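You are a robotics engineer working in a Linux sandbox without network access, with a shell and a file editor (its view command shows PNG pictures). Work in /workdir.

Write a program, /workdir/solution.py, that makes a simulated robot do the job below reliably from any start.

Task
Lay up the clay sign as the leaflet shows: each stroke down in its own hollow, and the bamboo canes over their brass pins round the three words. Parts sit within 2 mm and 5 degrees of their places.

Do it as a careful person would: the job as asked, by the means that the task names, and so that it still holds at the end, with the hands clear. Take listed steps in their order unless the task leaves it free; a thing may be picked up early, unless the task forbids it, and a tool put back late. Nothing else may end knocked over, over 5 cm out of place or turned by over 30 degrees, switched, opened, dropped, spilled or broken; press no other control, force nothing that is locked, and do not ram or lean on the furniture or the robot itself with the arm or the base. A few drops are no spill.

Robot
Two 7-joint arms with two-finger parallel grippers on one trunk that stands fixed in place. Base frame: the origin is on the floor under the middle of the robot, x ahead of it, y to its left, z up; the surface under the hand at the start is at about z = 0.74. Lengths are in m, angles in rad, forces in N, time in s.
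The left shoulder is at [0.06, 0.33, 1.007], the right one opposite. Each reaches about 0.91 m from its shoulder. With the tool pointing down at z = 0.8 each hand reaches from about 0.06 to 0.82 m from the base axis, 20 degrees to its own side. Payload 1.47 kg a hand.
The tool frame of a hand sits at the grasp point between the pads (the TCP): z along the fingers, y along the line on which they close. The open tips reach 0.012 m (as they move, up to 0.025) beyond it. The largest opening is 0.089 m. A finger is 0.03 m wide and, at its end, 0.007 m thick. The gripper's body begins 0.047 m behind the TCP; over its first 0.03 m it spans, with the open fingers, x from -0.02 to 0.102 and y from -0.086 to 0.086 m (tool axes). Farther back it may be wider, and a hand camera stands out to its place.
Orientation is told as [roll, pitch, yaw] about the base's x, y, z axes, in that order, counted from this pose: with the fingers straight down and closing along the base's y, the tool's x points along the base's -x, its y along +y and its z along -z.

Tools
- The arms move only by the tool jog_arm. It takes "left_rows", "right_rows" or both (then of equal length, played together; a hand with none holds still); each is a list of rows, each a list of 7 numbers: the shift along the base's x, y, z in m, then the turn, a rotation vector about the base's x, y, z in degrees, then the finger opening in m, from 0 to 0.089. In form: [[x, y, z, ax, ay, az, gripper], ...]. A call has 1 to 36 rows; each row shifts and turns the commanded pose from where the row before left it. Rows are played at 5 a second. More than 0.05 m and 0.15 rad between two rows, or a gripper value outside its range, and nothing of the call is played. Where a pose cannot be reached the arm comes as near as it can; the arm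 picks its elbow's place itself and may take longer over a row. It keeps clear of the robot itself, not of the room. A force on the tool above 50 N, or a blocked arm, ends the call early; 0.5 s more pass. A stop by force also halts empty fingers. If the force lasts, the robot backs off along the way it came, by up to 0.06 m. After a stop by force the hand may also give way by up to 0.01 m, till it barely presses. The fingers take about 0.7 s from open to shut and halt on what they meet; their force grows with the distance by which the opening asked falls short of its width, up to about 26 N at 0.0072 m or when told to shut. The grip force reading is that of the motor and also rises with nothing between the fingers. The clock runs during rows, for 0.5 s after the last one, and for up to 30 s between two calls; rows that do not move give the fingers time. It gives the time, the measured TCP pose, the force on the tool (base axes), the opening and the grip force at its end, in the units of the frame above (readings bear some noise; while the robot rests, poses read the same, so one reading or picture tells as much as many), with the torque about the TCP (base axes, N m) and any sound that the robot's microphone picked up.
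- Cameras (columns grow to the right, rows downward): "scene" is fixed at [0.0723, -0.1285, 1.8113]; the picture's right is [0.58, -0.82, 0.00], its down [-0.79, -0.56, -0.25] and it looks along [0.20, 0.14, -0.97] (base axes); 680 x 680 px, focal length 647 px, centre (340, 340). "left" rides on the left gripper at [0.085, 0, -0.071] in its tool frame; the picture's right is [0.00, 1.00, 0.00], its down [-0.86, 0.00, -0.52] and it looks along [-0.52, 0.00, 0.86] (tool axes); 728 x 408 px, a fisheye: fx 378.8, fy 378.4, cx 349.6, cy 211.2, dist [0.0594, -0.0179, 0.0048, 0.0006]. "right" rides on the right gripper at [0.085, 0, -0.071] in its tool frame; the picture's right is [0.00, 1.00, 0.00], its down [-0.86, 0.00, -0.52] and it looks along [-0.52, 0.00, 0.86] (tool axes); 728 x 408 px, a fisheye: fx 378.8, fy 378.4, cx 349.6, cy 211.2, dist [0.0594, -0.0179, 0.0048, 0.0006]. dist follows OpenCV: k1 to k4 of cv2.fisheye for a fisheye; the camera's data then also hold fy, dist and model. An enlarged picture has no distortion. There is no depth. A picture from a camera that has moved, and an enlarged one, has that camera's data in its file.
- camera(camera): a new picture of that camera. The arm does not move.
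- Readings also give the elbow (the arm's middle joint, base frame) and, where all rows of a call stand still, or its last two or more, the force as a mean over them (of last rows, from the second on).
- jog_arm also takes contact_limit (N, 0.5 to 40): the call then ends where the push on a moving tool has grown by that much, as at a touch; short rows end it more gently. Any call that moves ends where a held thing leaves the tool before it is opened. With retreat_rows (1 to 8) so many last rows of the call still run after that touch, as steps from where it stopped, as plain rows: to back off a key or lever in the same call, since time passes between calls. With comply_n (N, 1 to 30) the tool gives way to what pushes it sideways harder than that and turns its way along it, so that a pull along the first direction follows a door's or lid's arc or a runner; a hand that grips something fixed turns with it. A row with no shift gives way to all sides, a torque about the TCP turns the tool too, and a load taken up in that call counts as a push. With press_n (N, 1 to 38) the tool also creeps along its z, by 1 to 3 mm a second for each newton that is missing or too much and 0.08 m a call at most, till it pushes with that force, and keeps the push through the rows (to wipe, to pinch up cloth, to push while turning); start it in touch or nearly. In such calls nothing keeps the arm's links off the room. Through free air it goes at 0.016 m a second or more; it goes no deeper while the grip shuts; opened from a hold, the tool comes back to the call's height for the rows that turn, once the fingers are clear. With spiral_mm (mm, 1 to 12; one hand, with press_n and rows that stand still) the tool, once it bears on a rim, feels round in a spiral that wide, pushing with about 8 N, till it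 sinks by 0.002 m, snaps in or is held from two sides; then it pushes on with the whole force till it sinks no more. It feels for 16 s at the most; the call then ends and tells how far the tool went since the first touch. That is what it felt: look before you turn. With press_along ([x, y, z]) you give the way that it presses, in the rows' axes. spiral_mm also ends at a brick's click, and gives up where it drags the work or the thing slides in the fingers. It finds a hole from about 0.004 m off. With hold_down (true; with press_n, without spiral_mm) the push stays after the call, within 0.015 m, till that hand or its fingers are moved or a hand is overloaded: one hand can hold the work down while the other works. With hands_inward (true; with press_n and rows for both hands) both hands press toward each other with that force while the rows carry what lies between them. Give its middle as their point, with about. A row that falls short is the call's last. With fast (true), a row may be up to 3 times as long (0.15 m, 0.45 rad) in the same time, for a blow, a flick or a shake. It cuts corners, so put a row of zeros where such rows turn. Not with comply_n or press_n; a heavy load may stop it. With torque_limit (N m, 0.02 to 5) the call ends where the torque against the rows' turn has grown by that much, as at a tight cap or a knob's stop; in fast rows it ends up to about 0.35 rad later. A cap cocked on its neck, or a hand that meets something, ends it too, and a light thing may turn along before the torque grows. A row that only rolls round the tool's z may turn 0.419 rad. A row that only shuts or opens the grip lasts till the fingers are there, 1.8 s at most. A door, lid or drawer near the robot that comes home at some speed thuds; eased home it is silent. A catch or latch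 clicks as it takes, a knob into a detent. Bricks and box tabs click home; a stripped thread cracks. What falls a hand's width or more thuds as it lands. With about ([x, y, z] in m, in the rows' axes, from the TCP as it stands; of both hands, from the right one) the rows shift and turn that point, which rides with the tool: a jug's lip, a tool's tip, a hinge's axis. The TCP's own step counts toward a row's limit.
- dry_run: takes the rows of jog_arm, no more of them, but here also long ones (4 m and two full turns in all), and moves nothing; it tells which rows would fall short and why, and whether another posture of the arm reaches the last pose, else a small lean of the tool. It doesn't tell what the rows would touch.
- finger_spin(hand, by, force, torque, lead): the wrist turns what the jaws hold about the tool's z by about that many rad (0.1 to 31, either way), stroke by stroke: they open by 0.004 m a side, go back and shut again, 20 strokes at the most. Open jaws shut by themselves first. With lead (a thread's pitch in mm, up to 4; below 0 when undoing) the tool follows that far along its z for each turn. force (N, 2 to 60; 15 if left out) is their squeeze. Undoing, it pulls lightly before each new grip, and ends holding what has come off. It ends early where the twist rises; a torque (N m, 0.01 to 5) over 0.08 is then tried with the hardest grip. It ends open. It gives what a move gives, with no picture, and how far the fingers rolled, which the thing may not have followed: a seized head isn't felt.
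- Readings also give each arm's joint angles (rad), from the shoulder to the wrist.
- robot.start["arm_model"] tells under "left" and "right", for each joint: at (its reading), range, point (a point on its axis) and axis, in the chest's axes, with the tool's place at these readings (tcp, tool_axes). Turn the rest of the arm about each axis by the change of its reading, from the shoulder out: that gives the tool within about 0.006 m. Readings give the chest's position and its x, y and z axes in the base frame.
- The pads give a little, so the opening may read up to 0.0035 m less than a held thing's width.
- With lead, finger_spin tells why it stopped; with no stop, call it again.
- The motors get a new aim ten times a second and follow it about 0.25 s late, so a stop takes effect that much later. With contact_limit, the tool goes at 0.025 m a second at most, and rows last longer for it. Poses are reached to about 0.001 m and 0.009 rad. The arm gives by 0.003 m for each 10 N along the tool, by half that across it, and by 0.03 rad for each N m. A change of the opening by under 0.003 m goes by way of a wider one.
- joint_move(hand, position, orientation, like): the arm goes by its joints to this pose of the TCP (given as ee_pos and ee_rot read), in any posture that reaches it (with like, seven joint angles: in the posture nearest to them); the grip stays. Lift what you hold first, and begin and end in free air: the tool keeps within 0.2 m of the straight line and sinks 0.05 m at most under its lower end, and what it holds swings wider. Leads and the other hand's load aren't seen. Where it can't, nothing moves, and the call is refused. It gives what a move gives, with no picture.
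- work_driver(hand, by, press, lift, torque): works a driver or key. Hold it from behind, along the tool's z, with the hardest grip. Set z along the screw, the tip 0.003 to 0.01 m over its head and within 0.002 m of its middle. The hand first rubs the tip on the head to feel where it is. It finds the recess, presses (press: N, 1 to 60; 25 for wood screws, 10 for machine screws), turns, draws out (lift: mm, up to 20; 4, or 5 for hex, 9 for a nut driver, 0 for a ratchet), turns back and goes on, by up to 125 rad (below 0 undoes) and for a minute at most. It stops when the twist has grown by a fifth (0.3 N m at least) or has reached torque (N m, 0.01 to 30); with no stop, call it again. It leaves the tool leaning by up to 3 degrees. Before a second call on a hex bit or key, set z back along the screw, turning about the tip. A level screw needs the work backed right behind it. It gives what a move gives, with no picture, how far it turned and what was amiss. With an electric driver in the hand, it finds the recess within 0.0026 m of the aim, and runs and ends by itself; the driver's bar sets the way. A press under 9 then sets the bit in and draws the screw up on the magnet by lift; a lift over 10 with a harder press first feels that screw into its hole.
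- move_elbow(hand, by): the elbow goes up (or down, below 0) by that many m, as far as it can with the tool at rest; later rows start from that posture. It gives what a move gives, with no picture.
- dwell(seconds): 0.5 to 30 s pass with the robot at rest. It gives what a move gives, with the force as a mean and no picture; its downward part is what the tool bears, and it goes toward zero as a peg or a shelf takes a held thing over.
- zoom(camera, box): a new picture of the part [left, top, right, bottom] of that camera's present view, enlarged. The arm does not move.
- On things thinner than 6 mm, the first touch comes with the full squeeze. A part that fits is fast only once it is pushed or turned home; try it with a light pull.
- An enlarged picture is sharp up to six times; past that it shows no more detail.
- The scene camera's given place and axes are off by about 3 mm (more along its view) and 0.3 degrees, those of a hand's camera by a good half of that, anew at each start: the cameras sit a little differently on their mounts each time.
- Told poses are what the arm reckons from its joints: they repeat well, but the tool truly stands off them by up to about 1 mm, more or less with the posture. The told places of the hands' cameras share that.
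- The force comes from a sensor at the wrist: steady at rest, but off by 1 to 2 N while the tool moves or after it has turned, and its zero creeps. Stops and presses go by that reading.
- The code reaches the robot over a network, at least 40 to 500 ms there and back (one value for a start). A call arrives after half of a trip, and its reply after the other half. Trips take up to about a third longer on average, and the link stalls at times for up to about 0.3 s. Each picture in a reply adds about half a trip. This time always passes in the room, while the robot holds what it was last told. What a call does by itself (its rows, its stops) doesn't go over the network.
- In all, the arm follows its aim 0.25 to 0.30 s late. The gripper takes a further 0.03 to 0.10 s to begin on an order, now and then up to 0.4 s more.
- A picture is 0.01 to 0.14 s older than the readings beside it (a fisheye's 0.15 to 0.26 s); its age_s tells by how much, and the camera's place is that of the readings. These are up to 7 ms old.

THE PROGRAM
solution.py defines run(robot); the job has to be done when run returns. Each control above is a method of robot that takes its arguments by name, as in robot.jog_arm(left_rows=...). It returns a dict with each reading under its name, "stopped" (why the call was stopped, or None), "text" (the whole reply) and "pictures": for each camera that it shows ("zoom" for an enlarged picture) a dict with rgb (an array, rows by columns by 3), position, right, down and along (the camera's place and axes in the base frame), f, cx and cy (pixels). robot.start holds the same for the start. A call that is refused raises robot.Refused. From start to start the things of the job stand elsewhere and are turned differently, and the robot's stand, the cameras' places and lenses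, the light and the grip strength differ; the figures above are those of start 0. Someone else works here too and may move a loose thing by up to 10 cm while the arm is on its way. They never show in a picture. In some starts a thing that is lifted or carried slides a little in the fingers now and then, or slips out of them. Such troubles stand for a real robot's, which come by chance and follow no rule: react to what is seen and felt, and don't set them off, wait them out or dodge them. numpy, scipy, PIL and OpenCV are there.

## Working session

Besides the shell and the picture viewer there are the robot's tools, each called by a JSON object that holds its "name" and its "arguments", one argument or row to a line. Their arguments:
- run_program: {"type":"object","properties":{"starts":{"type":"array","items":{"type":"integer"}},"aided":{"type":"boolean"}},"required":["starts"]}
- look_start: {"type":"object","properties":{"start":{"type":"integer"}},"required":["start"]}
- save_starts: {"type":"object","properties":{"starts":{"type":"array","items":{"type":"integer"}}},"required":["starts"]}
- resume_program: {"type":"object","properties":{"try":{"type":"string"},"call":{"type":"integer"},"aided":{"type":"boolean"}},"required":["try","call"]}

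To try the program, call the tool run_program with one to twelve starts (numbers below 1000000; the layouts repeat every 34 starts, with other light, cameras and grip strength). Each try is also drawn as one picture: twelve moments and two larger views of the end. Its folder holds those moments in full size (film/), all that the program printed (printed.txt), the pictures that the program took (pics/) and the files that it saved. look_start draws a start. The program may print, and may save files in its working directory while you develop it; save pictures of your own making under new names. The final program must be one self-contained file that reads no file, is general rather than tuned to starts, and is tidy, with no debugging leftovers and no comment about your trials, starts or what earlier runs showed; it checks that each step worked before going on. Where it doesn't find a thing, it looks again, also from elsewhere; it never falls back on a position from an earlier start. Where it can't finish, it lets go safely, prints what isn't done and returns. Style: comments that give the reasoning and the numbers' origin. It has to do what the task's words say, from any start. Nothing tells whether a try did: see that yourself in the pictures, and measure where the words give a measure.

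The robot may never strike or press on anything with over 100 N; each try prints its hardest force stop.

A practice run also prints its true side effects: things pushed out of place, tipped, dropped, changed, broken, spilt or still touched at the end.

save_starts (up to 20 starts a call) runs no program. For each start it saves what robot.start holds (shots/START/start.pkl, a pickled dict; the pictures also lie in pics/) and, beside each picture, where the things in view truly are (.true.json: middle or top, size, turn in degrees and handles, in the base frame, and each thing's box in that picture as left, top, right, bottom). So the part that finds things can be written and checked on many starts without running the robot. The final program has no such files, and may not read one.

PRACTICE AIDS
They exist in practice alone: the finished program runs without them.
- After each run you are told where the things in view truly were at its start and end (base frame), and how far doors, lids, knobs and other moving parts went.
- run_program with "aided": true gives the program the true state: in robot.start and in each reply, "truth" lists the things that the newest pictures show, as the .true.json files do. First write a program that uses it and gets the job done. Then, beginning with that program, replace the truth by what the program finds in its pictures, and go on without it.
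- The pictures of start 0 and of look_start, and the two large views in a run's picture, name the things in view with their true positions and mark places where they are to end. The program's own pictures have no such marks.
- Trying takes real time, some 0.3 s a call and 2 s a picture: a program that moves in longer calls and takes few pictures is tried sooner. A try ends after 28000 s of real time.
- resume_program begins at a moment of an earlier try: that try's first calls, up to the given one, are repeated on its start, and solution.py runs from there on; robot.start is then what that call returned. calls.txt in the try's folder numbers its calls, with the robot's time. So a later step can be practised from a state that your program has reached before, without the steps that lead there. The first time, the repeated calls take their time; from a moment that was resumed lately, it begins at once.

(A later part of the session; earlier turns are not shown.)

```bash
cd /workdir/w && cat src/e_arm.py src/f_bench.py
```

```text
# ---------------------------------------------------------------------------
# The arms
# ---------------------------------------------------------------------------

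DOWNWARD = pose(axes=np.diag([-1, 1, -1]))
# From the arm model: joint 6 is this far behind and beside the TCP, and gets
# this far from the shoulder (0.649 m, less a margin).
WRIST_BEHIND, WRIST_BESIDE, WRIST_REACH = 0.247, 0.076, 0.641
FINGER_HALF, FINGER_THICK = 15.7 * MM, 7.25 * MM
PAD_INSET = 1.1 * MM  # from a finger's edges to its rubber
WIDEST = 0.089


class Hitch(Exception):
    """A step did not go as planned; the job lets go, looks again and tries anew."""


def tip_reach(opening):
    """How far the fingertips stand beyond the TCP; they swing forward as they close."""
    return np.interp(opening / MM, (25, 40, 60, 75, 89), (24.7, 23.7, 20.5, 16.8, 12)) * MM


def hand_boxes(opening):
    """Boxes (low and high corner, tool frame) round a hand, measured by the other's camera."""
    gap, tip, half, thick = np.array([opening / 2, tip_reach(opening), FINGER_HALF,
                                      FINGER_THICK]) / MM
    finger = np.array([((-half, gap, -15), (half, gap + thick, tip)),
                       ((-7, gap, -15), (7, gap + 13.5, tip - 9)),  # its back
                       ((-14, gap, -30), (14, gap + 35, -15)),      # its links
                       ((-14, 0, -47), (14, gap + 50, -30))])
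    body = [((-25, -52, -140), (25, 52, -47)),
            ((-57, -45, -260), (45, 45, -80)),   # plug and wrist
            ((25, -15, -100), (110, 15, -65))]   # camera
    return np.vstack([finger, np.sort(finger * (1, -1, 1), axis=1), body]) * MM


def hand_points(opening):
    """Points along the edges of those boxes."""
    lattice = np.indices((9, 9, 9)).reshape(3, -1).T / 8
    lattice = lattice[(lattice % 1 == 0).sum(1) >= 2]
    return np.vstack([low + lattice * (high - low) for low, high in hand_boxes(opening)])


def hand_clearance(tool, opening, points):
    """The distance from a hand to the nearest of some points; below zero if one is inside."""
    low, high = hand_boxes(opening).swapaxes(0, 1)
    local = carry(inverse(tool), points)[:, None]
    beyond = np.maximum(low - local, local - high)
    return (length(np.maximum(beyond, 0)) + np.minimum(beyond.max(2), 0)).min(initial=1.0)


class Arm:
    """One arm with its gripper and camera. `readings` is shared with the other arm."""

    def __init__(self, robot, side, readings):
        self.robot, self.side, self.readings = robot, side, readings
        self.outward = 1 if side == "left" else -1
        self.shoulder = readings["chest position"] + np.dot(
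            readings["arm_model"][side]["point"][0], readings["chest axes"])
        self.opening = min(self.width, WIDEST)
        self.load = None  # the part in the fingers, posed in the tool frame
        self.mount, self.wood = np.zeros(3), np.ones(3)
        self.lens = View(readings["pictures"][side])
        self.lens.pose = inverse(self.tool) @ self.lens.pose

    @property
    def tool(self):
        axes = Rotation.from_euler("xyz", self.readings[self.side + "_ee_rot"]).as_matrix()
        return pose(self.readings[self.side + "_ee_pos"], axes) @ DOWNWARD

    @property
    def width(self):
        return self.readings[self.side + "_gripper_width"]

    def unspun(self, tool):
        """The tool rolled so that its camera faces the elbow: both ends of joint 7's range."""
        to_elbow = self.shoulder + 0.25 * Z - carry(tool, -WRIST_BEHIND * Z)
        x, y, _ = to_elbow @ tool[:3, :3]
        return tool @ turn(np.arctan2(y, x) * Z)

    def spin(self, tool):
        """The tool's roll from there, between none and a full turn."""
        return turn_between(self.unspun(tool), tool) @ tool[:3, 2] % (2 * np.pi)

    def reaches(self, tool):
        """Within reach, off the arm's own column and out of the parked other arm's way."""
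        wrist = carry(self.unspun(tool), (WRIST_BESIDE, 0, -WRIST_BEHIND))
        outermost = carry(tool, [(0, 0, 0), (0.09, 0, -0.08)])
        return (length(wrist - self.shoulder) < WRIST_REACH
                and length((outermost - self.shoulder)[:, :2]).min() > 0.15
                and self.outward * tool[1, 3] > -0.22
                and abs(self.spin(tool) - np.pi) < 165 * DEG)

    def effort(self, start, end):
        """A cost for the way between two poses and for ending near joint 7's limit."""
        return (0.3 * length(end[:3, 3] - start[:3, 3])
                + 0.1 * abs(self.spin(end) - self.spin(start))
                + max(abs(self.spin(end) - np.pi) - 135 * DEG, 0))

    def rows(self, start, end, step):
        """Rows along the straight line, rolling the way round that joint 7 allows."""
        shift = end[:3, 3] - start[:3, 3]
        swing = turn_between(self.unspun(start), self.unspun(end))
        roll = self.spin(end) - self.spin(start)
        count = int(max(length(shift) / step, length(swing + roll * start[:3, 2]) / 0.14)) + 1
        way = [turn(share * swing) @ start @ turn(share * roll * Z)
               for share in np.linspace(0, 1, count + 1)]
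        return [np.r_[shift / count, turn_between(*pair) / DEG] for pair in zip(way, way[1:])]

    def play(self, rows, **options):
        """Plays the rows; returns why they were stopped, if they were."""
        rows = [np.r_[row, self.opening].tolist() for row in rows]
        for first in range(0, len(rows), 36):
            batch = {self.side + "_rows": rows[first:first + 36]}
            self.readings.update(self.robot.jog_arm(**batch, **options))
            if self.readings["stopped"]:
                log("stopped", self.side, self.readings["stopped"][:70], self.readings[self.side + "_ft_force"])  # DEV
                return self.readings["stopped"]
        return None

    def move(self, *targets, step=0.04, rest=2):
        """Through free air. The arm lags and creeps, so it rests for some rows at the end."""
        legs = zip((self.tool, *targets), targets)
        rows = [row for start, end in legs for row in self.rows(start, end, step)]
        stopped = self.play(rows + [np.zeros(6)] * rest)
        if stopped or length(self.tool[:3, 3] - targets[-1][:3, 3]) > 6 * MM:
            log(show(self.tool), show(targets[-1]), self.readings["text"][-400:])  # DEV
            raise Hitch(stopped or f"the {self.side} arm fell short")

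    def feel(self, target, step, force=4):
        """Goes on till something is touched. Returns how far short of the target that was."""
        self.play(self.rows(self.tool, target, step), contact_limit=force)
        return (target[:3, 3] - self.tool[:3, 3]) @ target[:3, 2]

    def grip(self, opening):
        self.opening = min(opening, WIDEST)
        self.play([np.zeros(6)] * 2)

    def view(self, picture):
        view = View(picture, self.mount, self.wood)
        view.screens = self.screens()
        return view

    def screens(self):
        return [(self.tool, Convex(corners(*box))) for box in hand_boxes(self.width)[:-2]]

    def picture(self):
        return self.view(self.robot.camera(camera=self.side)["pictures"][self.side])

    def zoom(self, points, margin):
        """An enlarged picture of the points and of `margin` round them."""
        local = carry(inverse(self.tool), points)
        pixels = np.clip(self.lens.project(local), 0, self.lens.size)
        border = margin * self.lens.focal[0] / length(local - self.lens.eye).min()
        half = np.maximum(np.ptp(pixels, axis=0) / 2 + border, 60)  # sixfold at the most
        middle = (pixels.min(0) + pixels.max(0)) / 2
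        box = np.clip([middle - half, middle + half], 0, self.lens.size).ravel().tolist()
        return self.view(self.robot.zoom(camera=self.side, box=box)["pictures"]["zoom"])

    def calibrate(self):
        """Finds how the camera sits on its mount from the edges of the hand's own fingers.

        At 40 mm opening their outline lies 15 mm before the tool's axis and ends 22 mm out.
        """
        self.grip(40 * MM)
        side = self.width / 2 + FINGER_THICK
        edges = [((15 * MM, way * side, z * MM), way * Y, Z) for way in (-1, 1) for z in range(18)]
        edges += [((15 * MM, way * (side - y * MM), 22 * MM), Z, Y)
                  for way in (-1, 1) for y in np.linspace(1.5, 5, 8)]
        edges = [np.array(column) for column in zip(*edges)]
        view = self.zoom(carry(self.tool, edges[0]), 8 * MM)
        view.screens = []
        fit = Fit(partial(finger_gaps, edges), self.tool, [view], 4 * MM, spread=(2 * MM, 1e-4))
        if fit.agreement > 0.6:
            self.mount = self.mount - (fit.pose - self.tool)[:3, 3] @ view.pose[:3, :3]
        log("mount", self.side, self.mount / MM, fit.agreement, fit.misfit, fit.swell / MM, self.width)  # DEV
        return fit.agreement > 0.6

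# ---------------------------------------------------------------------------
# What is known about the bench
# ---------------------------------------------------------------------------

TABLE = 0.74  # from the task


class Part:
    def __init__(self, shape, frame):
        self.shape, self.pose = shape, frame

    @property
    def position(self):
        return self.pose[:3, 3]

    @property
    def points(self):
        return carry(self.pose, self.shape.skin)

    def rest(self, down=-Z):
        """Which of the shape's resting directions points most nearly down."""
        return max(self.shape.rests, key=lambda rest: self.pose[:3, :3] @ rest @ down)

    @property
    def upright(self):
        return self.rest()[2] == -1

    def levelled(self, limit=np.pi, down=-Z):
        """The pose laid flat, unless it is tilted by more than `limit`."""
        tilt = aligning(self.pose[:3, :3] @ self.rest(down), -Z)
        return turn(tilt, self.position) @ self.pose if length(tilt) <= limit else self.pose


class Bench:
    def __init__(self):
        self.sign = None
        self.loose = []  # parts posed in the base frame
        self.laid = []   # parts posed in the sign's frame
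        self.spread = np.zeros((0, 3))  # wherever something has lain, there is bench
        self.leaflet = self.leaflet_foot = None

    @property
    def board(self):
        """The height of the work board that the sign lies on."""
        return self.sign[2, 3] - SIGN_BASE

    def parts(self):
        return self.loose + [Part(part.shape, self.sign @ part.pose) for part in self.laid]

    def lacks(self, shape):
        return sum(part.shape is shape for part in self.loose + self.laid) < len(shape.homes)

    def on_sign(self, points):
        return (abs(carry(inverse(self.sign), points)[..., :2]) < SIGN_HALF).all(-1)

    def obstacles(self, near, without=None, tiles=True):
        """Points on everything low that the fingers could meet about a part."""
        fixed = [at_height(PINS, z) for z in (TILE_TOP, PIN_TOP)]
        if tiles:
            fixed += [RIMS[0], at_height(along_outline(rectangle(SIGN_HALF), 3 * MM)[0], 0)]
        points = np.vstack([carry(self.sign, np.vstack(fixed))]
                           + [part.points for part in self.parts() if part is not without])
        return points[KDTree(near.points).query(points)[0] < 45 * MM]

    def follow_sign(self, view):
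        """Brings the sign's pose up to date; tells whether the view showed it."""
        fit = fit_sign(self.sign, [view], 5 * MM, spread=(0.01, (0.003, 0.003, 0.05)))
        found = fit.pose if fit.agreement > 0.7 and fit.count > 60 else search_sign(
            view, self.sign[:3, 3] + TILE_TOP * Z)
        if found is not fit.pose: log("sign searched", fit.agreement, fit.count, None if found is None else show(found))  # DEV
        if found is not None:
            self.sign = turn(aligning(found[:3, 2], Z), found[:3, 3]) @ found
        return found is not None

    def measure_leaflet(self, view):
        """Narrows down the room that the leaflet takes by where bare wood shows round its foot.

        It stands behind the sign, leans back by 30 degrees and is 0.27 m high.
        """
        x, y, _ = self.sign[:3, 3]
        front, right, left = self.leaflet_foot or (x + SIGN_HALF[1], y - 0.3, y + 0.3)
        chart = Chart(view, np.array([x + SIGN_HALF[1] + 0.06, y, TABLE]), (0.06, 0.3), 2 * MM)
        white = (colour_score(chart.rgb, "white") > 0) & chart.seen
        across = np.flatnonzero(white.sum(0) > 0.4 * np.maximum(chart.seen.sum(0), 100))
        if len(across) > 8:
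            possible = (white | ~chart.seen)[:, across[4:9]].mean(1) > 0.5
            bare = np.flatnonzero(np.convolve(possible, np.ones(5), "same") == 0)
            middle = len(possible) // 2
            low = chart.place((across[0] - 2, bare[bare < middle].max(initial=-2) + 2))
            high = chart.place((0, bare[bare > middle].min(initial=2 * middle + 2) - 2))
            front, right, left = low[0], max(right, low[1]), min(left, high[1])
        self.leaflet_foot = front, right, left
        log("leaflet", np.array(self.leaflet_foot) - (x, y, y))  # DEV
        self.leaflet = Convex(np.array([(front + back, side, TABLE + up) for side in (right, left)
                                        for back, up in ((0, 0), (0.15, 0.27), (0.25, 0))]))

    def unexplained(self, chart, colour):
        """The patches of a colour that no known part accounts for, the chart's middle first."""
        mask = chart.coloured(colour)
        for part in self.parts():
            if part.shape.colour == colour:
                shadow = fill(chart.shadow(part.shape, part.pose), mask.shape)
                mask &= cv2.dilate(shadow, chart.disc(3 * MM)) == 0
        mask = cv2.morphologyEx(np.uint8(mask), cv2.MORPH_OPEN, chart.disc(1.5 * MM))
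        count, labels, stats, middles = cv2.connectedComponentsWithStats(mask)
        thick = labels[cv2.erode(mask, chart.disc(18 * MM)) > 0]  # like a cloth, unlike a part
        order = np.argsort(length(middles - np.array(mask.shape[::-1]) / 2))
        return [labels == label for label in order if label and label not in thick
                and stats[label, cv2.CC_STAT_AREA] * chart.step ** 2 > 90 * MM ** 2]

    def forget_missing(self, chart):
        """Drops the parts whose colour isn't where it should be."""
        masks = {colour: chart.coloured(colour) for colour in COLOURS}

        def gone(shape, frame):
            shadow = fill(chart.shadow(shape, frame), chart.seen.shape) > 0
            seen = shadow & chart.seen
            return seen.sum() > 0.7 * shadow.sum() and masks[shape.colour][seen].mean() < 0.4

        for part in self.parts():  # DEV
            if gone(part.shape, part.pose): log("forgets", part.shape.name, show(part.pose))  # DEV
        self.loose = [part for part in self.loose if not gone(part.shape, part.pose)]
        self.laid = [part for part in self.laid if not gone(part.shape, self.sign @ part.pose)]

    def recognise(self, view, points, colour):
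        """The part that makes the patch of colour at the points, if any shape fits it."""
        middle = (points.min(0) + points.max(0)) / 2
        if self.on_sign(middle):  # it lies higher, so it is nearer along the line of sight
            middle += (view.eye - middle) * (SIGN_BASE + TILE_TOP) / (view.eye - middle)[2]
        half = length(np.ptp(points, axis=0)) / 2 + 0.03
        chart = Chart(view, middle, half, max(0.7 * MM, half / 170))
        patches = self.unexplained(chart, colour)
        if not patches:
            return None
        best, best_score = None, 1.5  # right shapes get 1.6 to 2; buttons and print far less
        blank = chart.seen & ~chart.coloured(colour)
        scores = []  # DEV
        for shape, frame in guesses(chart, patches[0], colour)[:6]:
            fit = fit_part(shape, frame, [view], 3 * MM, spread=((0.02, 0.02, 5 * MM), 0.15))
            shadow = fill(chart.shadow(shape, fit.pose), blank.shape) > 0
            overlap = (shadow & patches[0]).sum() / (patches[0] | shadow & blank).sum()
            scores.append((round(fit.agreement + overlap, 2), shape.name, round(fit.agreement, 2), round(angle(fit.pose[:3, 2], Z) / DEG)))  # DEV
            if fit.agreement + overlap > best_score:
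                best, best_score = Part(shape, fit.pose), fit.agreement + overlap
        if best_score < 1.75: log("doubt", colour, middle / MM, *sorted(scores)[::-1][:2], picture_number())  # DEV
        return best

    def right_way_up(self, part):
        """Of look-alike poses, the face-up one; what rolled off the board faces outward."""
        up = Z + 0.5 * unit(part.position - self.sign[:3, 3])
        part.pose = max((part.pose @ twin for twin in part.shape.twins),
                        key=lambda frame: frame[:3, 2] @ up)

    def notice(self, arm):
        """Takes a picture and brings everything that it shows up to date."""
        view = arm.picture()
        self.follow_sign(view)
        if not self.laid:
            self.measure_leaflet(view)
        view.screens.append((pose(), self.leaflet))
        chart = Chart(view, np.r_[self.sign[:2, 3], self.board + 5 * MM], (0.45, 0.65), 1.5 * MM)
        self.forget_missing(chart)
        unseen = cv2.dilate(np.uint8(~chart.seen), chart.disc(3 * MM)) > 0
        for colour in COLOURS:
            for patch in self.unexplained(chart, colour):
                wanted = [shape for shape in SHAPES if shape.colour == colour and self.lacks(shape)]
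                if not wanted or (patch & unseen).any():
                    continue
                points = np.array([chart.place(cell[::-1]) for cell in np.argwhere(patch)])
                part = self.recognise(arm.zoom(points, 15 * MM), points, colour)
                if part and part.shape in wanted:
                    self.right_way_up(part)
                    self.loose.append(part)
                    self.spread = np.vstack([self.spread, part.points])
                    log_part("found", part, arm, quiet=True)  # DEV
```

```bash
cd /workdir/w && cat src/g_plan.py
```

```text
# ---------------------------------------------------------------------------
# Choosing grips and places. Costs are rough risks: 1 is worth a detour.
# ---------------------------------------------------------------------------

STANDOFF = 45 * MM   # parts are looked at from, and carried at, this height: a slip is no fall
FINGER_ROOM = 4 * MM   # on each side of a part as the fingers come down
RELEASE = 1.5 * MM     # on each side when letting go among other parts
DETOUR = 4.0           # the cost of setting a part down on the way and taking it anew

Grip = namedtuple("Grip", "tool width cost")  # the tool's pose in the part's frame


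def grips(shape, approach, bare):
    """The ways to close on a shape from a direction, leaving `bare` free beyond the tips."""
    found = []
    pad = FINGER_HALF - PAD_INSET
    for normal in (normal for normal in shape.normals if abs(normal @ approach) < 0.05):
        across = unit(np.cross(normal, approach))
        axes = pose(axes=np.c_[across, np.cross(approach, across), approach])
        x, y, z = carry(inverse(axes), shape.skin).T
        tip = min(z.max() - bare, z.min() + 25 * MM)
        x, y = x[z < tip - PAD_INSET], y[z < tip - PAD_INSET]
        for middle in np.linspace(x.min() - pad + 4 * MM, x.max() + pad - 4 * MM, 25):
            between = abs(x - middle) < pad
            if not between.any():
                continue
            sides = y[between].min(), y[between].max()
            width = sides[1] - sides[0]
            touched = [x[between & (abs(y - side) < 0.25 * MM)] for side in sides]
            # The pads must press opposite each other, or the part turns as they close;
            # where it widens past their edge, it is held by friction alone.
            opposed = min(map(max, touched)) - max(map(min, touched))
            widening = (np.ptp(y[abs(x - middle) < pad + 4 * MM]) - width) / (4 * MM)
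            if opposed < -0.5 * MM or widening > 0.45 or width > 0.07:
                continue
            lever = abs(min(map(max, touched)) - opposed / 2)
            cost = (lever / max(shape.radius, 0.04) + 2 * widening + width / 0.06
                    + 0.5 * max(1 - opposed / (10 * MM), 0)
                    + max(1 - max(map(np.ptp, touched)) / (20 * MM), 0))
            tool = axes @ pose((middle, np.mean(sides), tip - tip_reach(width)))
            found += [Grip(tool @ turn(roll * Z), width, cost) for roll in (0, np.pi)]
    return sorted(found, key=lambda grip: grip.cost)


def backed(tool, distance=STANDOFF):
    return tool @ pose(-distance * Z)


def raised(frame, height=STANDOFF):
    return pose(height * Z) @ frame


def crowding(clearance):
    """No cost from 4 mm of room upward, and 2 at a touch."""
    return 2 * max(1 - clearance / (4 * MM), 0) ** 2


def feasible(bench, arm, opening, *tools):
    return all(arm.reaches(tool) for tool in tools) and all(
        bench.leaflet.clearance(carry(tool, hand_points(opening))) > 8 * MM for tool in tools)


def cheapest(options, extra):
    """The (cost, choice) that is least once the costly extra(choice) has been added."""
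    best = np.inf, None
    for cost, choice in sorted(options, key=lambda option: option[0]):
        if cost >= best[0]:
            break
        best = min(best, (cost + extra(choice), choice), key=lambda option: option[0])
    return best


def plan_laying(bench, arm, start, goal, grip):
    """(cost, pose on the sign) for laying a part that is held by this grip."""
    there = Part(goal.shape, bench.sign @ goal.pose)
    opening = grip.width + 2 * RELEASE

    def cost(home):
        tool = bench.sign @ home @ grip.tool
        if angle(tool[:3, 2], -Z) > 6 * DEG or not feasible(bench, arm, opening, tool, raised(tool)):
            return np.inf
        room = hand_clearance(tool, opening, bench.obstacles(there, start, tiles=False))
        return crowding(room) + arm.effort(start.pose @ grip.tool, tool) if room > 0 else np.inf

    return cheapest([(0, goal.pose @ twin) for twin in goal.shape.twins], cost)


def plan_meeting(bench, shape, holds):
    """(cost, pose in the air) at which both arms, left first, can have their (arm, grip)."""
    left, right = (grip.tool for _, grip in holds)
    across = unit(right[:3, 2] - left[:3, 2])
    ahead = unit(np.cross(left[:3, 2] + right[:3, 2] + 0.01 * left[:3, 0], across))
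    facing = inverse(pose(axes=np.c_[ahead, across, np.cross(ahead, across)]))
    bulk = np.vstack([shape.points] + [carry(backed(grip.tool, back), hand_points(grip.width))
                                       for _, grip in holds for back in (0, STANDOFF)])
    best = np.inf, None
    for yaw, pitch in product(np.arange(-75, 76, 15) * DEG, np.arange(-180, 180, 30) * DEG):
        frame = pose((0.4, 0, 0)) @ turn(yaw * Z) @ turn(pitch * Y) @ facing
        frame = raised(frame, bench.board + STANDOFF - carry(frame, bulk)[:, 2].min())
        tools = [frame @ grip.tool for _, grip in holds]
        wrists = [carry(tool, -WRIST_BEHIND * Z) for tool in tools]
        if (max(tool[2, 2] for tool in tools) < 0.1 and wrists[0][1] - wrists[1][1] > 0.22
                and all(feasible(bench, arm, grip.width, tool, backed(tool, 2 * STANDOFF))
                        for (arm, grip), tool in zip(holds, tools))):
            cost = (0.3 * abs(yaw) + 3 * (frame[2, 3] - bench.board) + tools[0][2, 2] / 2 + 0.5
                    + sum(arm.effort(tool, tool) for (arm, _), tool in zip(holds, tools)))
            best = min(best, (cost, frame), key=lambda option: option[0])
    return best


def plan_passing(bench, giver, taker, shape, grip):
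    """(cost, the taker's grip, pose in the air) for taking a held part over from its top."""
    given = carry(grip.tool, hand_points(grip.width + 2 * FINGER_ROOM))
    given = np.vstack([given, carry(grip.tool, hand_points(grip.width))])
    for other in grips(shape, -Z, shape.bare):
        # The taker's camera must not have to look through the giver's fingers.
        hidden = (carry(grip.tool, tip_reach(0) * Z) - other.tool[:3, 3]) @ other.tool[:3, 0] > 0
        if not hidden and all(hand_clearance(other.tool, other.width + room, given) > 2 * MM
                              for room in (0, 2 * FINGER_ROOM)):
            cost, frame = plan_meeting(bench, shape, [(giver, grip), (taker, other)][::giver.outward])
            if frame is not None:
                room = hand_clearance(other.tool, other.width, given)
                return cost + other.cost + crowding(room), other, frame
    return np.inf, None, None


def leaning(grip, rest, shape):
    """The grip with the hand leant over, to reach farther or to keep off the leaflet."""
    floor = (shape.points @ rest).max() - 2 * MM
    for pitch, roll in product(np.arange(-30, 31, 7.5) * DEG, np.arange(-20, 21, 5) * DEG):
        tool = grip.tool @ turn((roll, pitch, 0), (tip_reach(grip.width) - 3 * MM) * Z)
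        sunk = max((carry(tool, hand_points(grip.width)) @ rest).max() - floor, 0)
        yield Grip(pose(-sunk * rest) @ tool, grip.width,
                   grip.cost + 2 * abs(pitch) + 8 * abs(roll) + sunk / (4 * MM))


def plan_pick(bench, arms, part, goal, chance):
    """The (arm, grip) to take a part with; chance() varies the choice after failures."""
    lying = part.levelled(4 * DEG)  # a smaller tilt is within the error of the pictures
    obstacles = bench.obstacles(part, without=part)

    def options(candidates):
        return [(grip.cost + arm.effort(arm.tool, lying @ grip.tool) + chance(), (arm, grip))
                for grip in candidates for arm in arms if arm.reaches(lying @ grip.tool)]

    def taking(choice):
        arm, grip = choice
        tool, opening = lying @ grip.tool, grip.width + 2 * FINGER_ROOM
        if not feasible(bench, arm, opening, tool, backed(tool), raised(tool)):
            return np.inf
        return crowding(hand_clearance(tool, opening, obstacles))

    def taking_on(choice):
        (arm, grip), cost = choice, taking(choice)
        if cost == np.inf:
            return cost
        if part.upright:
            return cost + min(plan_laying(bench, arm, part, goal, grip)[0], DETOUR)
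        return cost + min(plan_passing(bench, arm, arms[arm is arms[0]], part.shape, grip)[0],
                          3 * DETOUR)

    square = grips(part.shape, part.rest(), part.shape.bare if part.upright else 2 * MM)
    choice = cheapest(options(square), taking_on)[1]
    if choice is None:
        by_heading = {tuple(grip.tool[:3, 0].round(2)): grip for grip in square[::-1]}
        choice = cheapest(options(leant for grip in by_heading.values()
                                  for leant in leaning(grip, part.rest(), part.shape)), taking)[1]
    if choice is None:
        raise Hitch("neither hand can reach it")
    return choice


def plan_spot(bench, arm, next_arms):
    """A pose on the board for the held part, with room round it and in reach of a next arm."""
    step, corner, size = 4 * MM, np.array([0, -0.8]), (400, 250)

    def cells(points):
        return np.clip((points[..., :2] - corner) / step, 0, np.array(size[::-1]) - 1)

    def area(points):
        return fill([cv2.convexHull(np.float32(cells(points)))], size)

    plate = carry(bench.sign, at_height(rectangle(SIGN_HALF), 0))
    free = area(np.vstack([bench.spread, plate]))
    free[:, int(cells(plate)[:, 0].max()):] = 0  # the board ends close behind the sign
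    for points in [plate] + [part.points for part in bench.loose]:
        free &= ~area(points)
    room = cv2.distanceTransform(free, cv2.DIST_L2, 3) * step
    spots = at_height(np.argwhere(room[::3, ::3] > 0.01)[:, ::-1] * 3 * step + corner, 0)

    shape = arm.load.shape
    flat = pose(axes=Part(shape, arm.tool @ arm.load.pose).levelled(down=arm.tool[:3, 2])[:3, :3])
    flat = raised(flat, bench.board - carry(flat, shape.points)[:, 2].min())
    options = []
    for yaw in np.arange(-180, 180, 15) * DEG:
        frame = turn(yaw * Z) @ flat
        covered = cells(spots[:, None] + carry(frame, shape.skin[::23])).astype(int)
        least = room[covered[..., 1], covered[..., 0]].min(1)
        costs = (10 * np.maximum(1 - least / 0.035, 0) ** 2 + 0.1 * abs(yaw)
                 + 3 * length((spots - bench.sign[:3, 3])[:, :2]))
        options += [(cost, pose(spot) @ frame) for cost, spot in zip(costs, spots)]

    def reach(frame):
        tool = frame @ inverse(arm.load.pose)
        if not feasible(bench, arm, arm.width + 2 * FINGER_ROOM, tool, raised(tool)):
            return np.inf
        above = pose(frame[:3, 3] + 0.1 * Z) @ turn(np.pi * Z) @ DOWNWARD
        return 0 if any(other.reaches(above) for other in next_arms) else 2 * DETOUR

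    return cheapest(options, reach)[1]
```

```bash
cd /workdir/w && cat src/h_job.py devlog.py
```

```text
# ---------------------------------------------------------------------------
# The job
# ---------------------------------------------------------------------------

LOOKOUT = 0.32  # height of the TCP over the table for wide views; it clears the leaflet
TRIES = 10      # for each part; a detour or a second look counts as one


class Job:
    def __init__(self, robot):
        readings = dict(robot.start)
        self.arms = [Arm(robot, side, readings) for side in ("left", "right")]
        self.bench = Bench()
        self.goals = [Part(shape, home) for shape in SHAPES for home in shape.homes]
        self.random = np.random.default_rng(0)

    def other(self, arm):
        return self.arms[arm is self.arms[0]]

    # Getting about

    def travel(self, arm, target, alone=True):
        """Goes to a pose in free air; hand and load turn only well before the leaflet."""
        if alone:
            self.park(self.other(arm))
        front, right, left = self.bench.leaflet_foot or (np.inf, 0, 0)
        sweep = length(arm.load.points[:, :2]).max() if arm.load else 0
        limit = front - max(0.06, sweep)
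        way = [target]
        if length(arm.tool[:3, 3] - target[:3, 3]) + 0.1 * length(
                turn_between(arm.tool, target)) > 0.04:
            way = [arm.tool.copy(), target.copy(), target]
            for stop in way[:2]:
                if stop[0, 3] > front:  # beside the leaflet: keep off its side as well
                    stop[1, 3] += 0.03 * np.sign(stop[1, 3] - (right + left) / 2)
                stop[0, 3] = max(min(stop[0, 3], limit), 0.3)  # nearer, the arms' columns
        arm.move(*way)

    def park(self, arm):
        """Raises a hand before and outside its shoulder, with its camera ahead or aside."""
        place = arm.shoulder + (0.26, 0.1 * arm.outward, -0.02)
        if length(arm.tool[:3, 3] - place) > 0.01:
            spin = np.clip(arm.spin(arm.tool), 0.5 * np.pi, 1.5 * np.pi)
            self.travel(arm, arm.unspun(pose(place) @ DOWNWARD) @ turn(spin * Z), alone=False)

    def look_out(self, point, headings, height=LOOKOUT):
        """Brings the handiest camera over a point, facing one of the headings."""
        options = []
        for arm, heading, back in product(self.arms, headings, np.arange(0, 0.4, 0.02)):
            # The camera is 85 mm behind the TCP and sees best 22 degrees ahead of itself.
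            ahead = (height + 0.07) * np.tan(22 * DEG) - 0.085
            tool = pose((*point[:2], TABLE + height)) @ turn(heading * Z) @ pose(-ahead * X)
            tool = pose(back * unit((0.4, 0, TABLE + height) - tool[:3, 3])) @ tool @ DOWNWARD
            free = self.bench.leaflet is None or feasible(self.bench, arm, arm.width, tool)
            if arm.reaches(tool) and free and not self.other(arm).load:
                options.append((20 * back + arm.effort(arm.tool, tool)
                                - 3 * arm.outward * tool[1, 3], (arm, tool)))
        arm, tool = min(options, key=lambda option: option[0])[1]
        self.travel(arm, tool)
        return arm

    # Finding things

    def find_sign(self):
        """Looks for the sign from where the hands are, then from all over the bench."""
        middle = np.array([0.5, 0, TABLE + SIGN_BASE + TILE_TOP])
        places = [None, None] + list(product((0.5, 0.7, 0.35), (0.1, -0.25, 0.4)))
        for index, place in enumerate(places):
            arm = self.look_out(place, [np.pi * (index % 2)]) if place else self.arms[index]
            self.bench.sign = search_sign(arm.picture(), middle)
            if self.bench.sign is not None:
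                return
        raise Hitch("the sign is not to be found")

    def search(self, shapes, near=None):
        """Looks about till none of these shapes is missing: near a point, then everywhere."""
        x, y, _ = self.bench.sign[:3, 3]
        quarters = np.arange(4) * np.pi / 2
        lookouts = [] if near is None else [(near, quarters)]
        lookouts += [((x + ahead, y + side * aside), [heading * side * DEG])
                     for round_ in (((-0.13, 0.2, 180), (0.08, 0.2, 0)),
                                    ((0.2, 0.36, -90), (-0.15, 0.4, 90), (-0.25, 0.1, 180)),
                                    ((0, 0.15, -90), (0.2, 0.4, 45), (0, 0.45, 180)))
                     for side in (1, -1) for ahead, aside, heading in round_]
        for point, headings in lookouts:
            self.bench.notice(self.look_out(point, headings))
            if not any(map(self.bench.lacks, shapes)):
                return

    def inspect(self, arm, part, tool, screens=()):
        """Measures a part from beside `tool` and then from `tool`; tells whether it is there.

        The second view is last so that little time passes before the grip.
        """
        other = self.other(arm)
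        hand = carry(other.tool, hand_points(other.width))
        asides = [tool @ pose((x * MM, y * MM, 0))
                  for x, y in ((-30, 80), (-30, -80), (30, 80), (30, -80), (-60, 0), (60, 0))]
        asides = [raised(aside, max(tool[2, 3] - aside[2, 3], 0)) for aside in asides]
        asides = [aside for aside in asides if feasible(self.bench, arm, arm.opening, aside)
                  and hand_clearance(aside, arm.opening, hand) > 15 * MM]
        views = []
        for stop in asides[:1] + [tool]:
            if views or screens:
                arm.move(stop, rest=3)
            else:
                self.travel(arm, stop)
            views.append(arm.zoom(part.points, 12 * MM))
            views[-1].screens += screens
        # From afar a bar on its side looks much like an upright one, so all rolls are tried.
        rolled = [part.pose @ turn(quarter * np.pi / 2 * part.shape.chord) for quarter in range(4)]
        fits = [fit_part(part.shape, frame, views, 6 * MM, spread=(0.01, 0.1), slack=0.3 * MM)
                for frame in rolled[:1 if screens else 4]]
        fit = min(fits, key=lambda fit: fit.misfit)
        part.pose = fit.pose
        log_part(f"inspect {[round(f.agreement, 2) for f in fits]} sw{fit.swell / MM:.2f}", part, arm)  # DEV
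        keep("inspect", part.shape, fit, views, rolled[0])  # DEV
        return fit.agreement > 0.65

    # Handling

    def close_on(self, arm, part, grip, tool):
        """Goes in from the standoff and shuts the fingers on a part."""
        for target, step in ((backed(tool, 14 * MM), 5 * MM), (tool, 2 * MM)):
            short = arm.feel(target, step)
            if short > 5 * MM:
                raise Hitch("something is in the fingers' way")
        load = Part(part.shape, inverse(arm.tool) @ part.pose)
        log("at grip", show(inverse(tool) @ arm.tool))  # DEV
        arm.grip(0)
        log(f"closed {arm.width / MM:.1f} of {grip.width / MM:.1f}", arm.readings[arm.side + "_ft_force"])  # DEV
        if not -4.5 * MM < arm.width - grip.width < 2.5 * MM:  # the pads give by up to 3.5 mm
            arm.grip(grip.width + 2 * FINGER_ROOM)
            raise Hitch("the fingers missed it")
        arm.load, arm.load_width = load, grip.width

    def pick(self, part, goal, failures):
        """Takes a loose part up. Each closer look may change the best grip."""
        def plan():
            return plan_pick(self.bench, self.arms, part, goal, partial(
                np.random.default_rng(failures).uniform, 0, 0.4 * failures))

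        arm, grip = plan()
        for _ in range(4):
            looking = arm
            arm.opening = grip.width + 2 * FINGER_ROOM
            if not self.inspect(arm, part, backed(part.levelled(4 * DEG) @ grip.tool)):
                raise Hitch("it isn't where it was")
            arm, grip = plan()
            tool = part.levelled(4 * DEG) @ grip.tool
            log("plan", arm.side, f"w{grip.width / MM:.1f} c{grip.cost:.2f} spin{arm.spin(tool) / DEG:.0f}", show(grip.tool @ DOWNWARD))  # DEV
            if (arm is looking and length(backed(tool)[:3, 3] - arm.tool[:3, 3]) < 15 * MM
                    and length(turn_between(arm.tool, tool)) < 8 * DEG):
                break
        else:
            raise Hitch("no steady view of it")
        arm.opening = grip.width + 2 * FINGER_ROOM
        self.close_on(arm, part, grip, tool)
        self.bench.loose.remove(part)
        arm.move(raised(arm.tool), step=15 * MM, rest=0)
        return arm

    def held_grip(self, arm):
        if arm.width < arm.load_width - 5 * MM:
            raise Hitch("it slipped out of the fingers")
        return Grip(inverse(arm.load.pose), arm.load_width, 0)

    def let_go(self, arm, room):
        arm.load = None
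        arm.grip(arm.load_width + 2 * room)
        arm.move(backed(arm.tool, 12 * MM), backed(arm.tool), step=12 * MM)

    def pass_over(self, giver):
        """Turns a part face up: the other hand takes it from its top. Returns who holds it."""
        taker, shape = self.other(giver), giver.load.shape
        _, grip, frame = plan_passing(self.bench, giver, taker, shape, self.held_grip(giver))
        if grip is None:
            return giver
        meeting = frame @ inverse(giver.load.pose)
        log("meeting", show(frame), show(grip.tool @ DOWNWARD), giver.spin(meeting) / DEG, taker.spin(frame @ grip.tool) / DEG)  # DEV
        giver.move(raised(giver.tool, max(meeting[2, 3] - giver.tool[2, 3], 0)), rest=0)
        self.travel(giver, meeting)
        taker.opening = grip.width + 2 * FINGER_ROOM
        self.travel(taker, backed(frame @ grip.tool, 3 * STANDOFF), alone=False)
        part = Part(shape, giver.tool @ giver.load.pose)
        try:
            if not self.inspect(taker, part, backed(frame @ grip.tool), giver.screens()):
                raise Hitch("it has moved in the fingers")
            self.close_on(taker, part, grip, part.pose @ grip.tool)
            self.let_go(giver, FINGER_ROOM)
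        finally:
            empty = taker if giver.load else giver
            empty.move(backed(empty.tool, 2 * STANDOFF), rest=0)
        return taker

    def set_down(self, arm, goal):
        """Puts the held part on a free spot from which it can be taken to its goal."""
        above = pose(carry(self.bench.sign, goal.position) + STANDOFF * Z) @ turn(np.pi * Z)
        next_arms = [each for each in self.arms if each.reaches(above @ DOWNWARD)]
        frame = plan_spot(self.bench, arm, next_arms or self.arms)
        tool = frame @ inverse(arm.load.pose)
        log("set down at", show(frame))  # DEV
        self.travel(arm, raised(tool))
        if arm.feel(raised(tool, 6 * MM), 5 * MM) < 3 * MM:
            arm.feel(raised(tool, -10 * MM), 1.5 * MM, force=3)
        self.bench.loose.append(Part(arm.load.shape, arm.tool @ arm.load.pose))
        self.let_go(arm, FINGER_ROOM)

    # Laying a part

    def sight(self, arm, home, resting=False):
        """The move that would take the held part from where it is to its home.

        Part and sign are measured in one picture, so the errors of the arm and
        of the camera's mount cancel. One picture tells little about distance;
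        that comes from how the part was gripped or, if it is resting, from
        the height of what it rests on.
        """
        self.held_grip(arm)
        shape, bench = arm.load.shape, self.bench
        view = arm.zoom(carry(arm.tool, [(15 * MM, 0, tip_reach(0))]), 60 * MM)
        sign = fit_sign(bench.sign, [view], 2.5 * MM, spread=(3 * MM, (0.003, 0.003, 0.01)))
        expected = arm.tool @ arm.load.pose
        if resting:
            foot = carry(inverse(sign.pose) @ expected, shape.points)[:, 2].min()
            expected = raised(expected, np.clip(shape.entry - foot, -2 * MM, 2 * MM))
        for reach, spread in ((3 * MM, ((3 * MM, 3 * MM, 0.3 * MM), (0.02, 0.02, 0.15))),
                              (10 * MM, ((0.01, 0.01, 2 * MM), 0.15))):
            part = fit_part(shape, expected, [view], reach, spread=spread)
            if part.agreement > 0.7:
                break
        keep("sight", shape, part, [view], expected, sign)  # DEV
        log(f"sight s{sign.agreement:.2f}/{sign.count} p{part.agreement:.2f}/{part.count} sw{part.swell / MM:.2f} moved", show(inverse(arm.tool) @ part.pose @ inverse(arm.load.pose) @ pose(arm.load.position)) - np.r_[arm.load.position / MM, 0, 0, 0], "off", show(inverse(sign.pose @ home) @ part.pose), picture_number())  # DEV
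        if min(sign.agreement, part.agreement) < 0.55:
            raise Hitch("part and sign can't be made out together")
        bench.sign = sign.pose
        arm.load.pose = inverse(arm.tool) @ part.pose
        return sign.pose @ home @ inverse(part.pose)

    def insert(self, arm, home):
        """Lines the held part up just over its hollow or pins, and lowers it in."""
        shape = arm.load.shape
        hover = shape.entry + 2 * MM
        seated = self.bench.sign @ home @ inverse(arm.load.pose)
        arm.feel(raised(seated, hover + 2 * MM), 5 * MM)
        for attempt in range(5):
            for _ in range(5):
                arm.move(raised(seated, hover), step=4 * MM)
                remaining = self.sight(arm, home)
                seated = remaining @ arm.tool
                points = carry(arm.tool, arm.load.points)
                if length((carry(remaining, points) - points)[:, :2]).max() < 0.45 * MM:
                    break
            short = arm.feel(raised(seated, -1 * MM), 1 * MM) - 1 * MM
            log(f"insert short {short / MM:.1f}", show(inverse(seated) @ arm.tool), arm.readings[arm.side + "_ft_force"])  # DEV
            if short < 3 * MM:
                return
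            seated = self.sight(arm, home, resting=True) @ arm.tool
        raise Hitch("it doesn't go in")

    def seated(self, view, goal):
        """Whether a view shows the part in its place, well inside the task's 2 mm and 5 degrees."""
        sign = fit_sign(self.bench.sign, [view], 3 * MM, spread=(3 * MM, (0.003, 0.003, 0.01)))
        home = sign.pose @ goal.pose
        fit = fit_part(goal.shape, home, [view], 2 * MM,
                       spread=((3 * MM, 3 * MM, 0.2 * MM), (0.01, 0.01, 0.1)))
        distance, turned = goal.shape.apart(home, fit.pose)
        log(f"seated? {goal.shape.name} s{sign.agreement:.2f} p{fit.agreement:.2f}", show(inverse(home) @ fit.pose))  # DEV
        keep("seated", goal.shape, fit, [view], home, sign)  # DEV
        return fit.agreement > 0.5 and distance < 1.6 * MM and turned < 4.5 * DEG

    def lay(self, arm, goal):
        """Takes the held part to its place if this grip allows; tells whether it did."""
        def plan():
            held = Part(goal.shape, arm.tool @ arm.load.pose)
            return plan_laying(self.bench, arm, held, goal, self.held_grip(arm))[1]

        for _ in range(4):
            home = plan()
            if home is None:
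                return False
            before = self.bench.sign
            self.travel(arm, raised(before @ home @ inverse(arm.load.pose), 35 * MM))
            if not self.bench.follow_sign(arm.picture()):
                self.bench.notice(self.look_out(before[:3, 3], np.arange(4) * np.pi / 2))
            elif length((self.bench.sign @ home - before @ home)[:3, 3]) < 6 * MM:
                break
        else:
            raise Hitch("the sign is not to be seen")
        self.insert(arm, home)
        self.let_go(arm, RELEASE)
        points = carry(self.bench.sign, goal.points)
        if not self.seated(arm.zoom(points, 45 * MM), goal):
            raise Hitch("it doesn't lie right")
        self.bench.laid.append(goal)
        return True

    def attempt(self, goal, failures):
        """One go at bringing a part nearer to its goal."""
        bench = self.bench
        there = carry(bench.sign, goal.position)
        parts = [part for part in bench.loose if part.shape is goal.shape]
        part = min(parts, key=lambda part: length(part.position - there))
        log("=====", goal.shape.name, f"try {failures}")  # DEV
        try:
            arm = self.pick(part, goal, failures)
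            if not part.upright:
                arm = self.pass_over(arm)
            if not self.lay(arm, goal):
                self.set_down(arm, goal)
            return True
        except Hitch as hitch:
            print(f"{goal.shape.name}: {hitch}; looking again")
            if part in bench.loose:
                bench.loose.remove(part)
            self.search([goal.shape], near=self.free_hands(goal))
            return False

    def free_hands(self, goal):
        """Backs the hands off and sets down what they hold. Returns where the lower one was."""
        where = min((arm.tool[:3, 3] for arm in self.arms), key=lambda place: place[2])
        for arm in self.arms:
            low = self.bench.board + STANDOFF + 0.03 - arm.tool[2, 3]
            if low > 0:
                arm.play(arm.rows(arm.tool, backed(arm.tool, low), 15 * MM))
            if arm.load and arm.width < arm.load_width - 5 * MM:
                arm.load = None
        for arm in self.arms:
            if arm.load:
                self.set_down(arm, goal)
        return where

    def check(self):
        """Looks at the whole sign once more; what isn't in its place is no longer laid."""
        arm = self.look_out(self.bench.sign[:3, 3], [0, np.pi], height=0.2)
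        self.bench.follow_sign(arm.picture())
        self.bench.laid = [goal for goal in self.bench.laid if self.seated(
            arm.zoom(carry(self.bench.sign, goal.points), 45 * MM), goal)]

    def work(self):
        for arm in self.arms:
            arm.wood = wood_colour(Chart(arm.picture(), np.array([0.5, 0, TABLE]), 0.4, 4 * MM))
            arm.calibrate()
            arm.opening = 10 * MM  # nearly shut, the fingers hide least
        self.find_sign()
        self.search(SHAPES)
        for _ in range(3):
            for goal in self.goals:
                if SKIP(goal): continue  # DEV
                failures = 0
                for _ in range(TRIES):
                    if goal in self.bench.laid:
                        break
                    if not any(part.shape is goal.shape for part in self.bench.loose):
                        self.search([goal.shape])
                    if not any(part.shape is goal.shape for part in self.bench.loose):
                        break
                    failures += not self.attempt(goal, failures)
            self.check()
            if all(goal in self.bench.laid or SKIP(goal) for goal in self.goals): break  # DEV
            if len(self.bench.laid) == len(self.goals):
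                break


def run(robot):
    job = Job(robot)
    begin(robot, job)  # DEV
    try:
        job.work()
    except (Hitch, robot.Refused) as trouble:
        print(f"Stopped: {trouble}")
    finally:  # DEV
        finish()  # DEV
    for arm in job.arms:
        job.park(arm)
    missing = [goal.shape.name for goal in job.goals if goal not in job.bench.laid]
    print("Not in place: " + ", ".join(missing) if missing else "The sign is laid up.")

import pickle, time
np.set_printoptions(suppress=True, linewidth=250, precision=1, legacy='1.25')
DEVS = dict(n=0, kept=[], truth=[])
def show(T): return np.r_[T[:3,3]*1000, Rotation.from_matrix(T[:3,:3]).as_euler('xyz', degrees=True)]
def log(*a):
    if 'job' in DEVS: print(f"{DEVS['job'].arms[0].readings['time']:.0f}", *a)
def picture_number(): return f"#{DEVS['n']}"
def SKIP(goal): return ONLY is not None and not any(o in goal.shape.name for o in ONLY(DEVS['job']))
def begin(robot, job):
    DEVS['job'] = job; DEVS['t'] = time.time()
    class R:
        def __getattr__(s, k):
            f = getattr(robot, k)
            def g(**kw):
                r = f(**kw)
                if k in ('camera', 'zoom'):
                    DEVS['n'] += 1
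                    if r.get('truth'): DEVS['truth'] = r['truth']
                if 'sound' in r['text'] or 'thud' in r['text']: log('SOUND', [l for l in r['text'].split('\n') if 'sound' in l or 'thud' in l])
                return r
            return g
    for arm in job.arms: arm.robot = R()
    old = Arm.view
    def view(self, picture):
        v = old(self, picture); v.meta = ({k: picture[k] for k in picture if k != 'rgb'}, self.mount, self.wood, self.tool, self.width, DEVS['n']); return v
    Arm.view = view
def log_part(tag, part, arm, quiet=False):
    P = carry(part.pose, part.shape.points); lo, hi = part.shape.points.min(0), part.shape.points.max(0); c = carry(part.pose, (lo + hi) / 2)
    T = [t for t in DEVS['truth'] if part.shape.colour in t['name']]
    err = ''
    if T:
        t = min(T, key=lambda t: length(t['centre'] - c)); e = (c - t['centre']) / MM
        if length(e) < 30: err = f"err {e} tilt {t['tilt']}"
    if not quiet or not part.upright: log(tag, part.shape.name, show(part.pose), err, picture_number())
def keep(tag, shape, fit, views, prior, sign=None):
    DEVS['kept'].append(dict(tag=tag, shape=shape.name, pose=fit.pose, prior=prior, agreement=fit.agreement, views=[v.meta for v in views], sign=sign and sign.pose,
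        hands=[(a.tool, a.width) for a in DEVS['job'].arms], time=DEVS['job'].arms[0].readings['time']))
def finish():
    pickle.dump(DEVS['kept'], open('kept.pkl', 'wb'))
    log('real', round(time.time() - DEVS['t']), 'cpu', round(time.process_time()), 'pictures', DEVS['n'], [np.array(a.readings[a.side + '_joint angles']) for a in DEVS['job'].arms])
```

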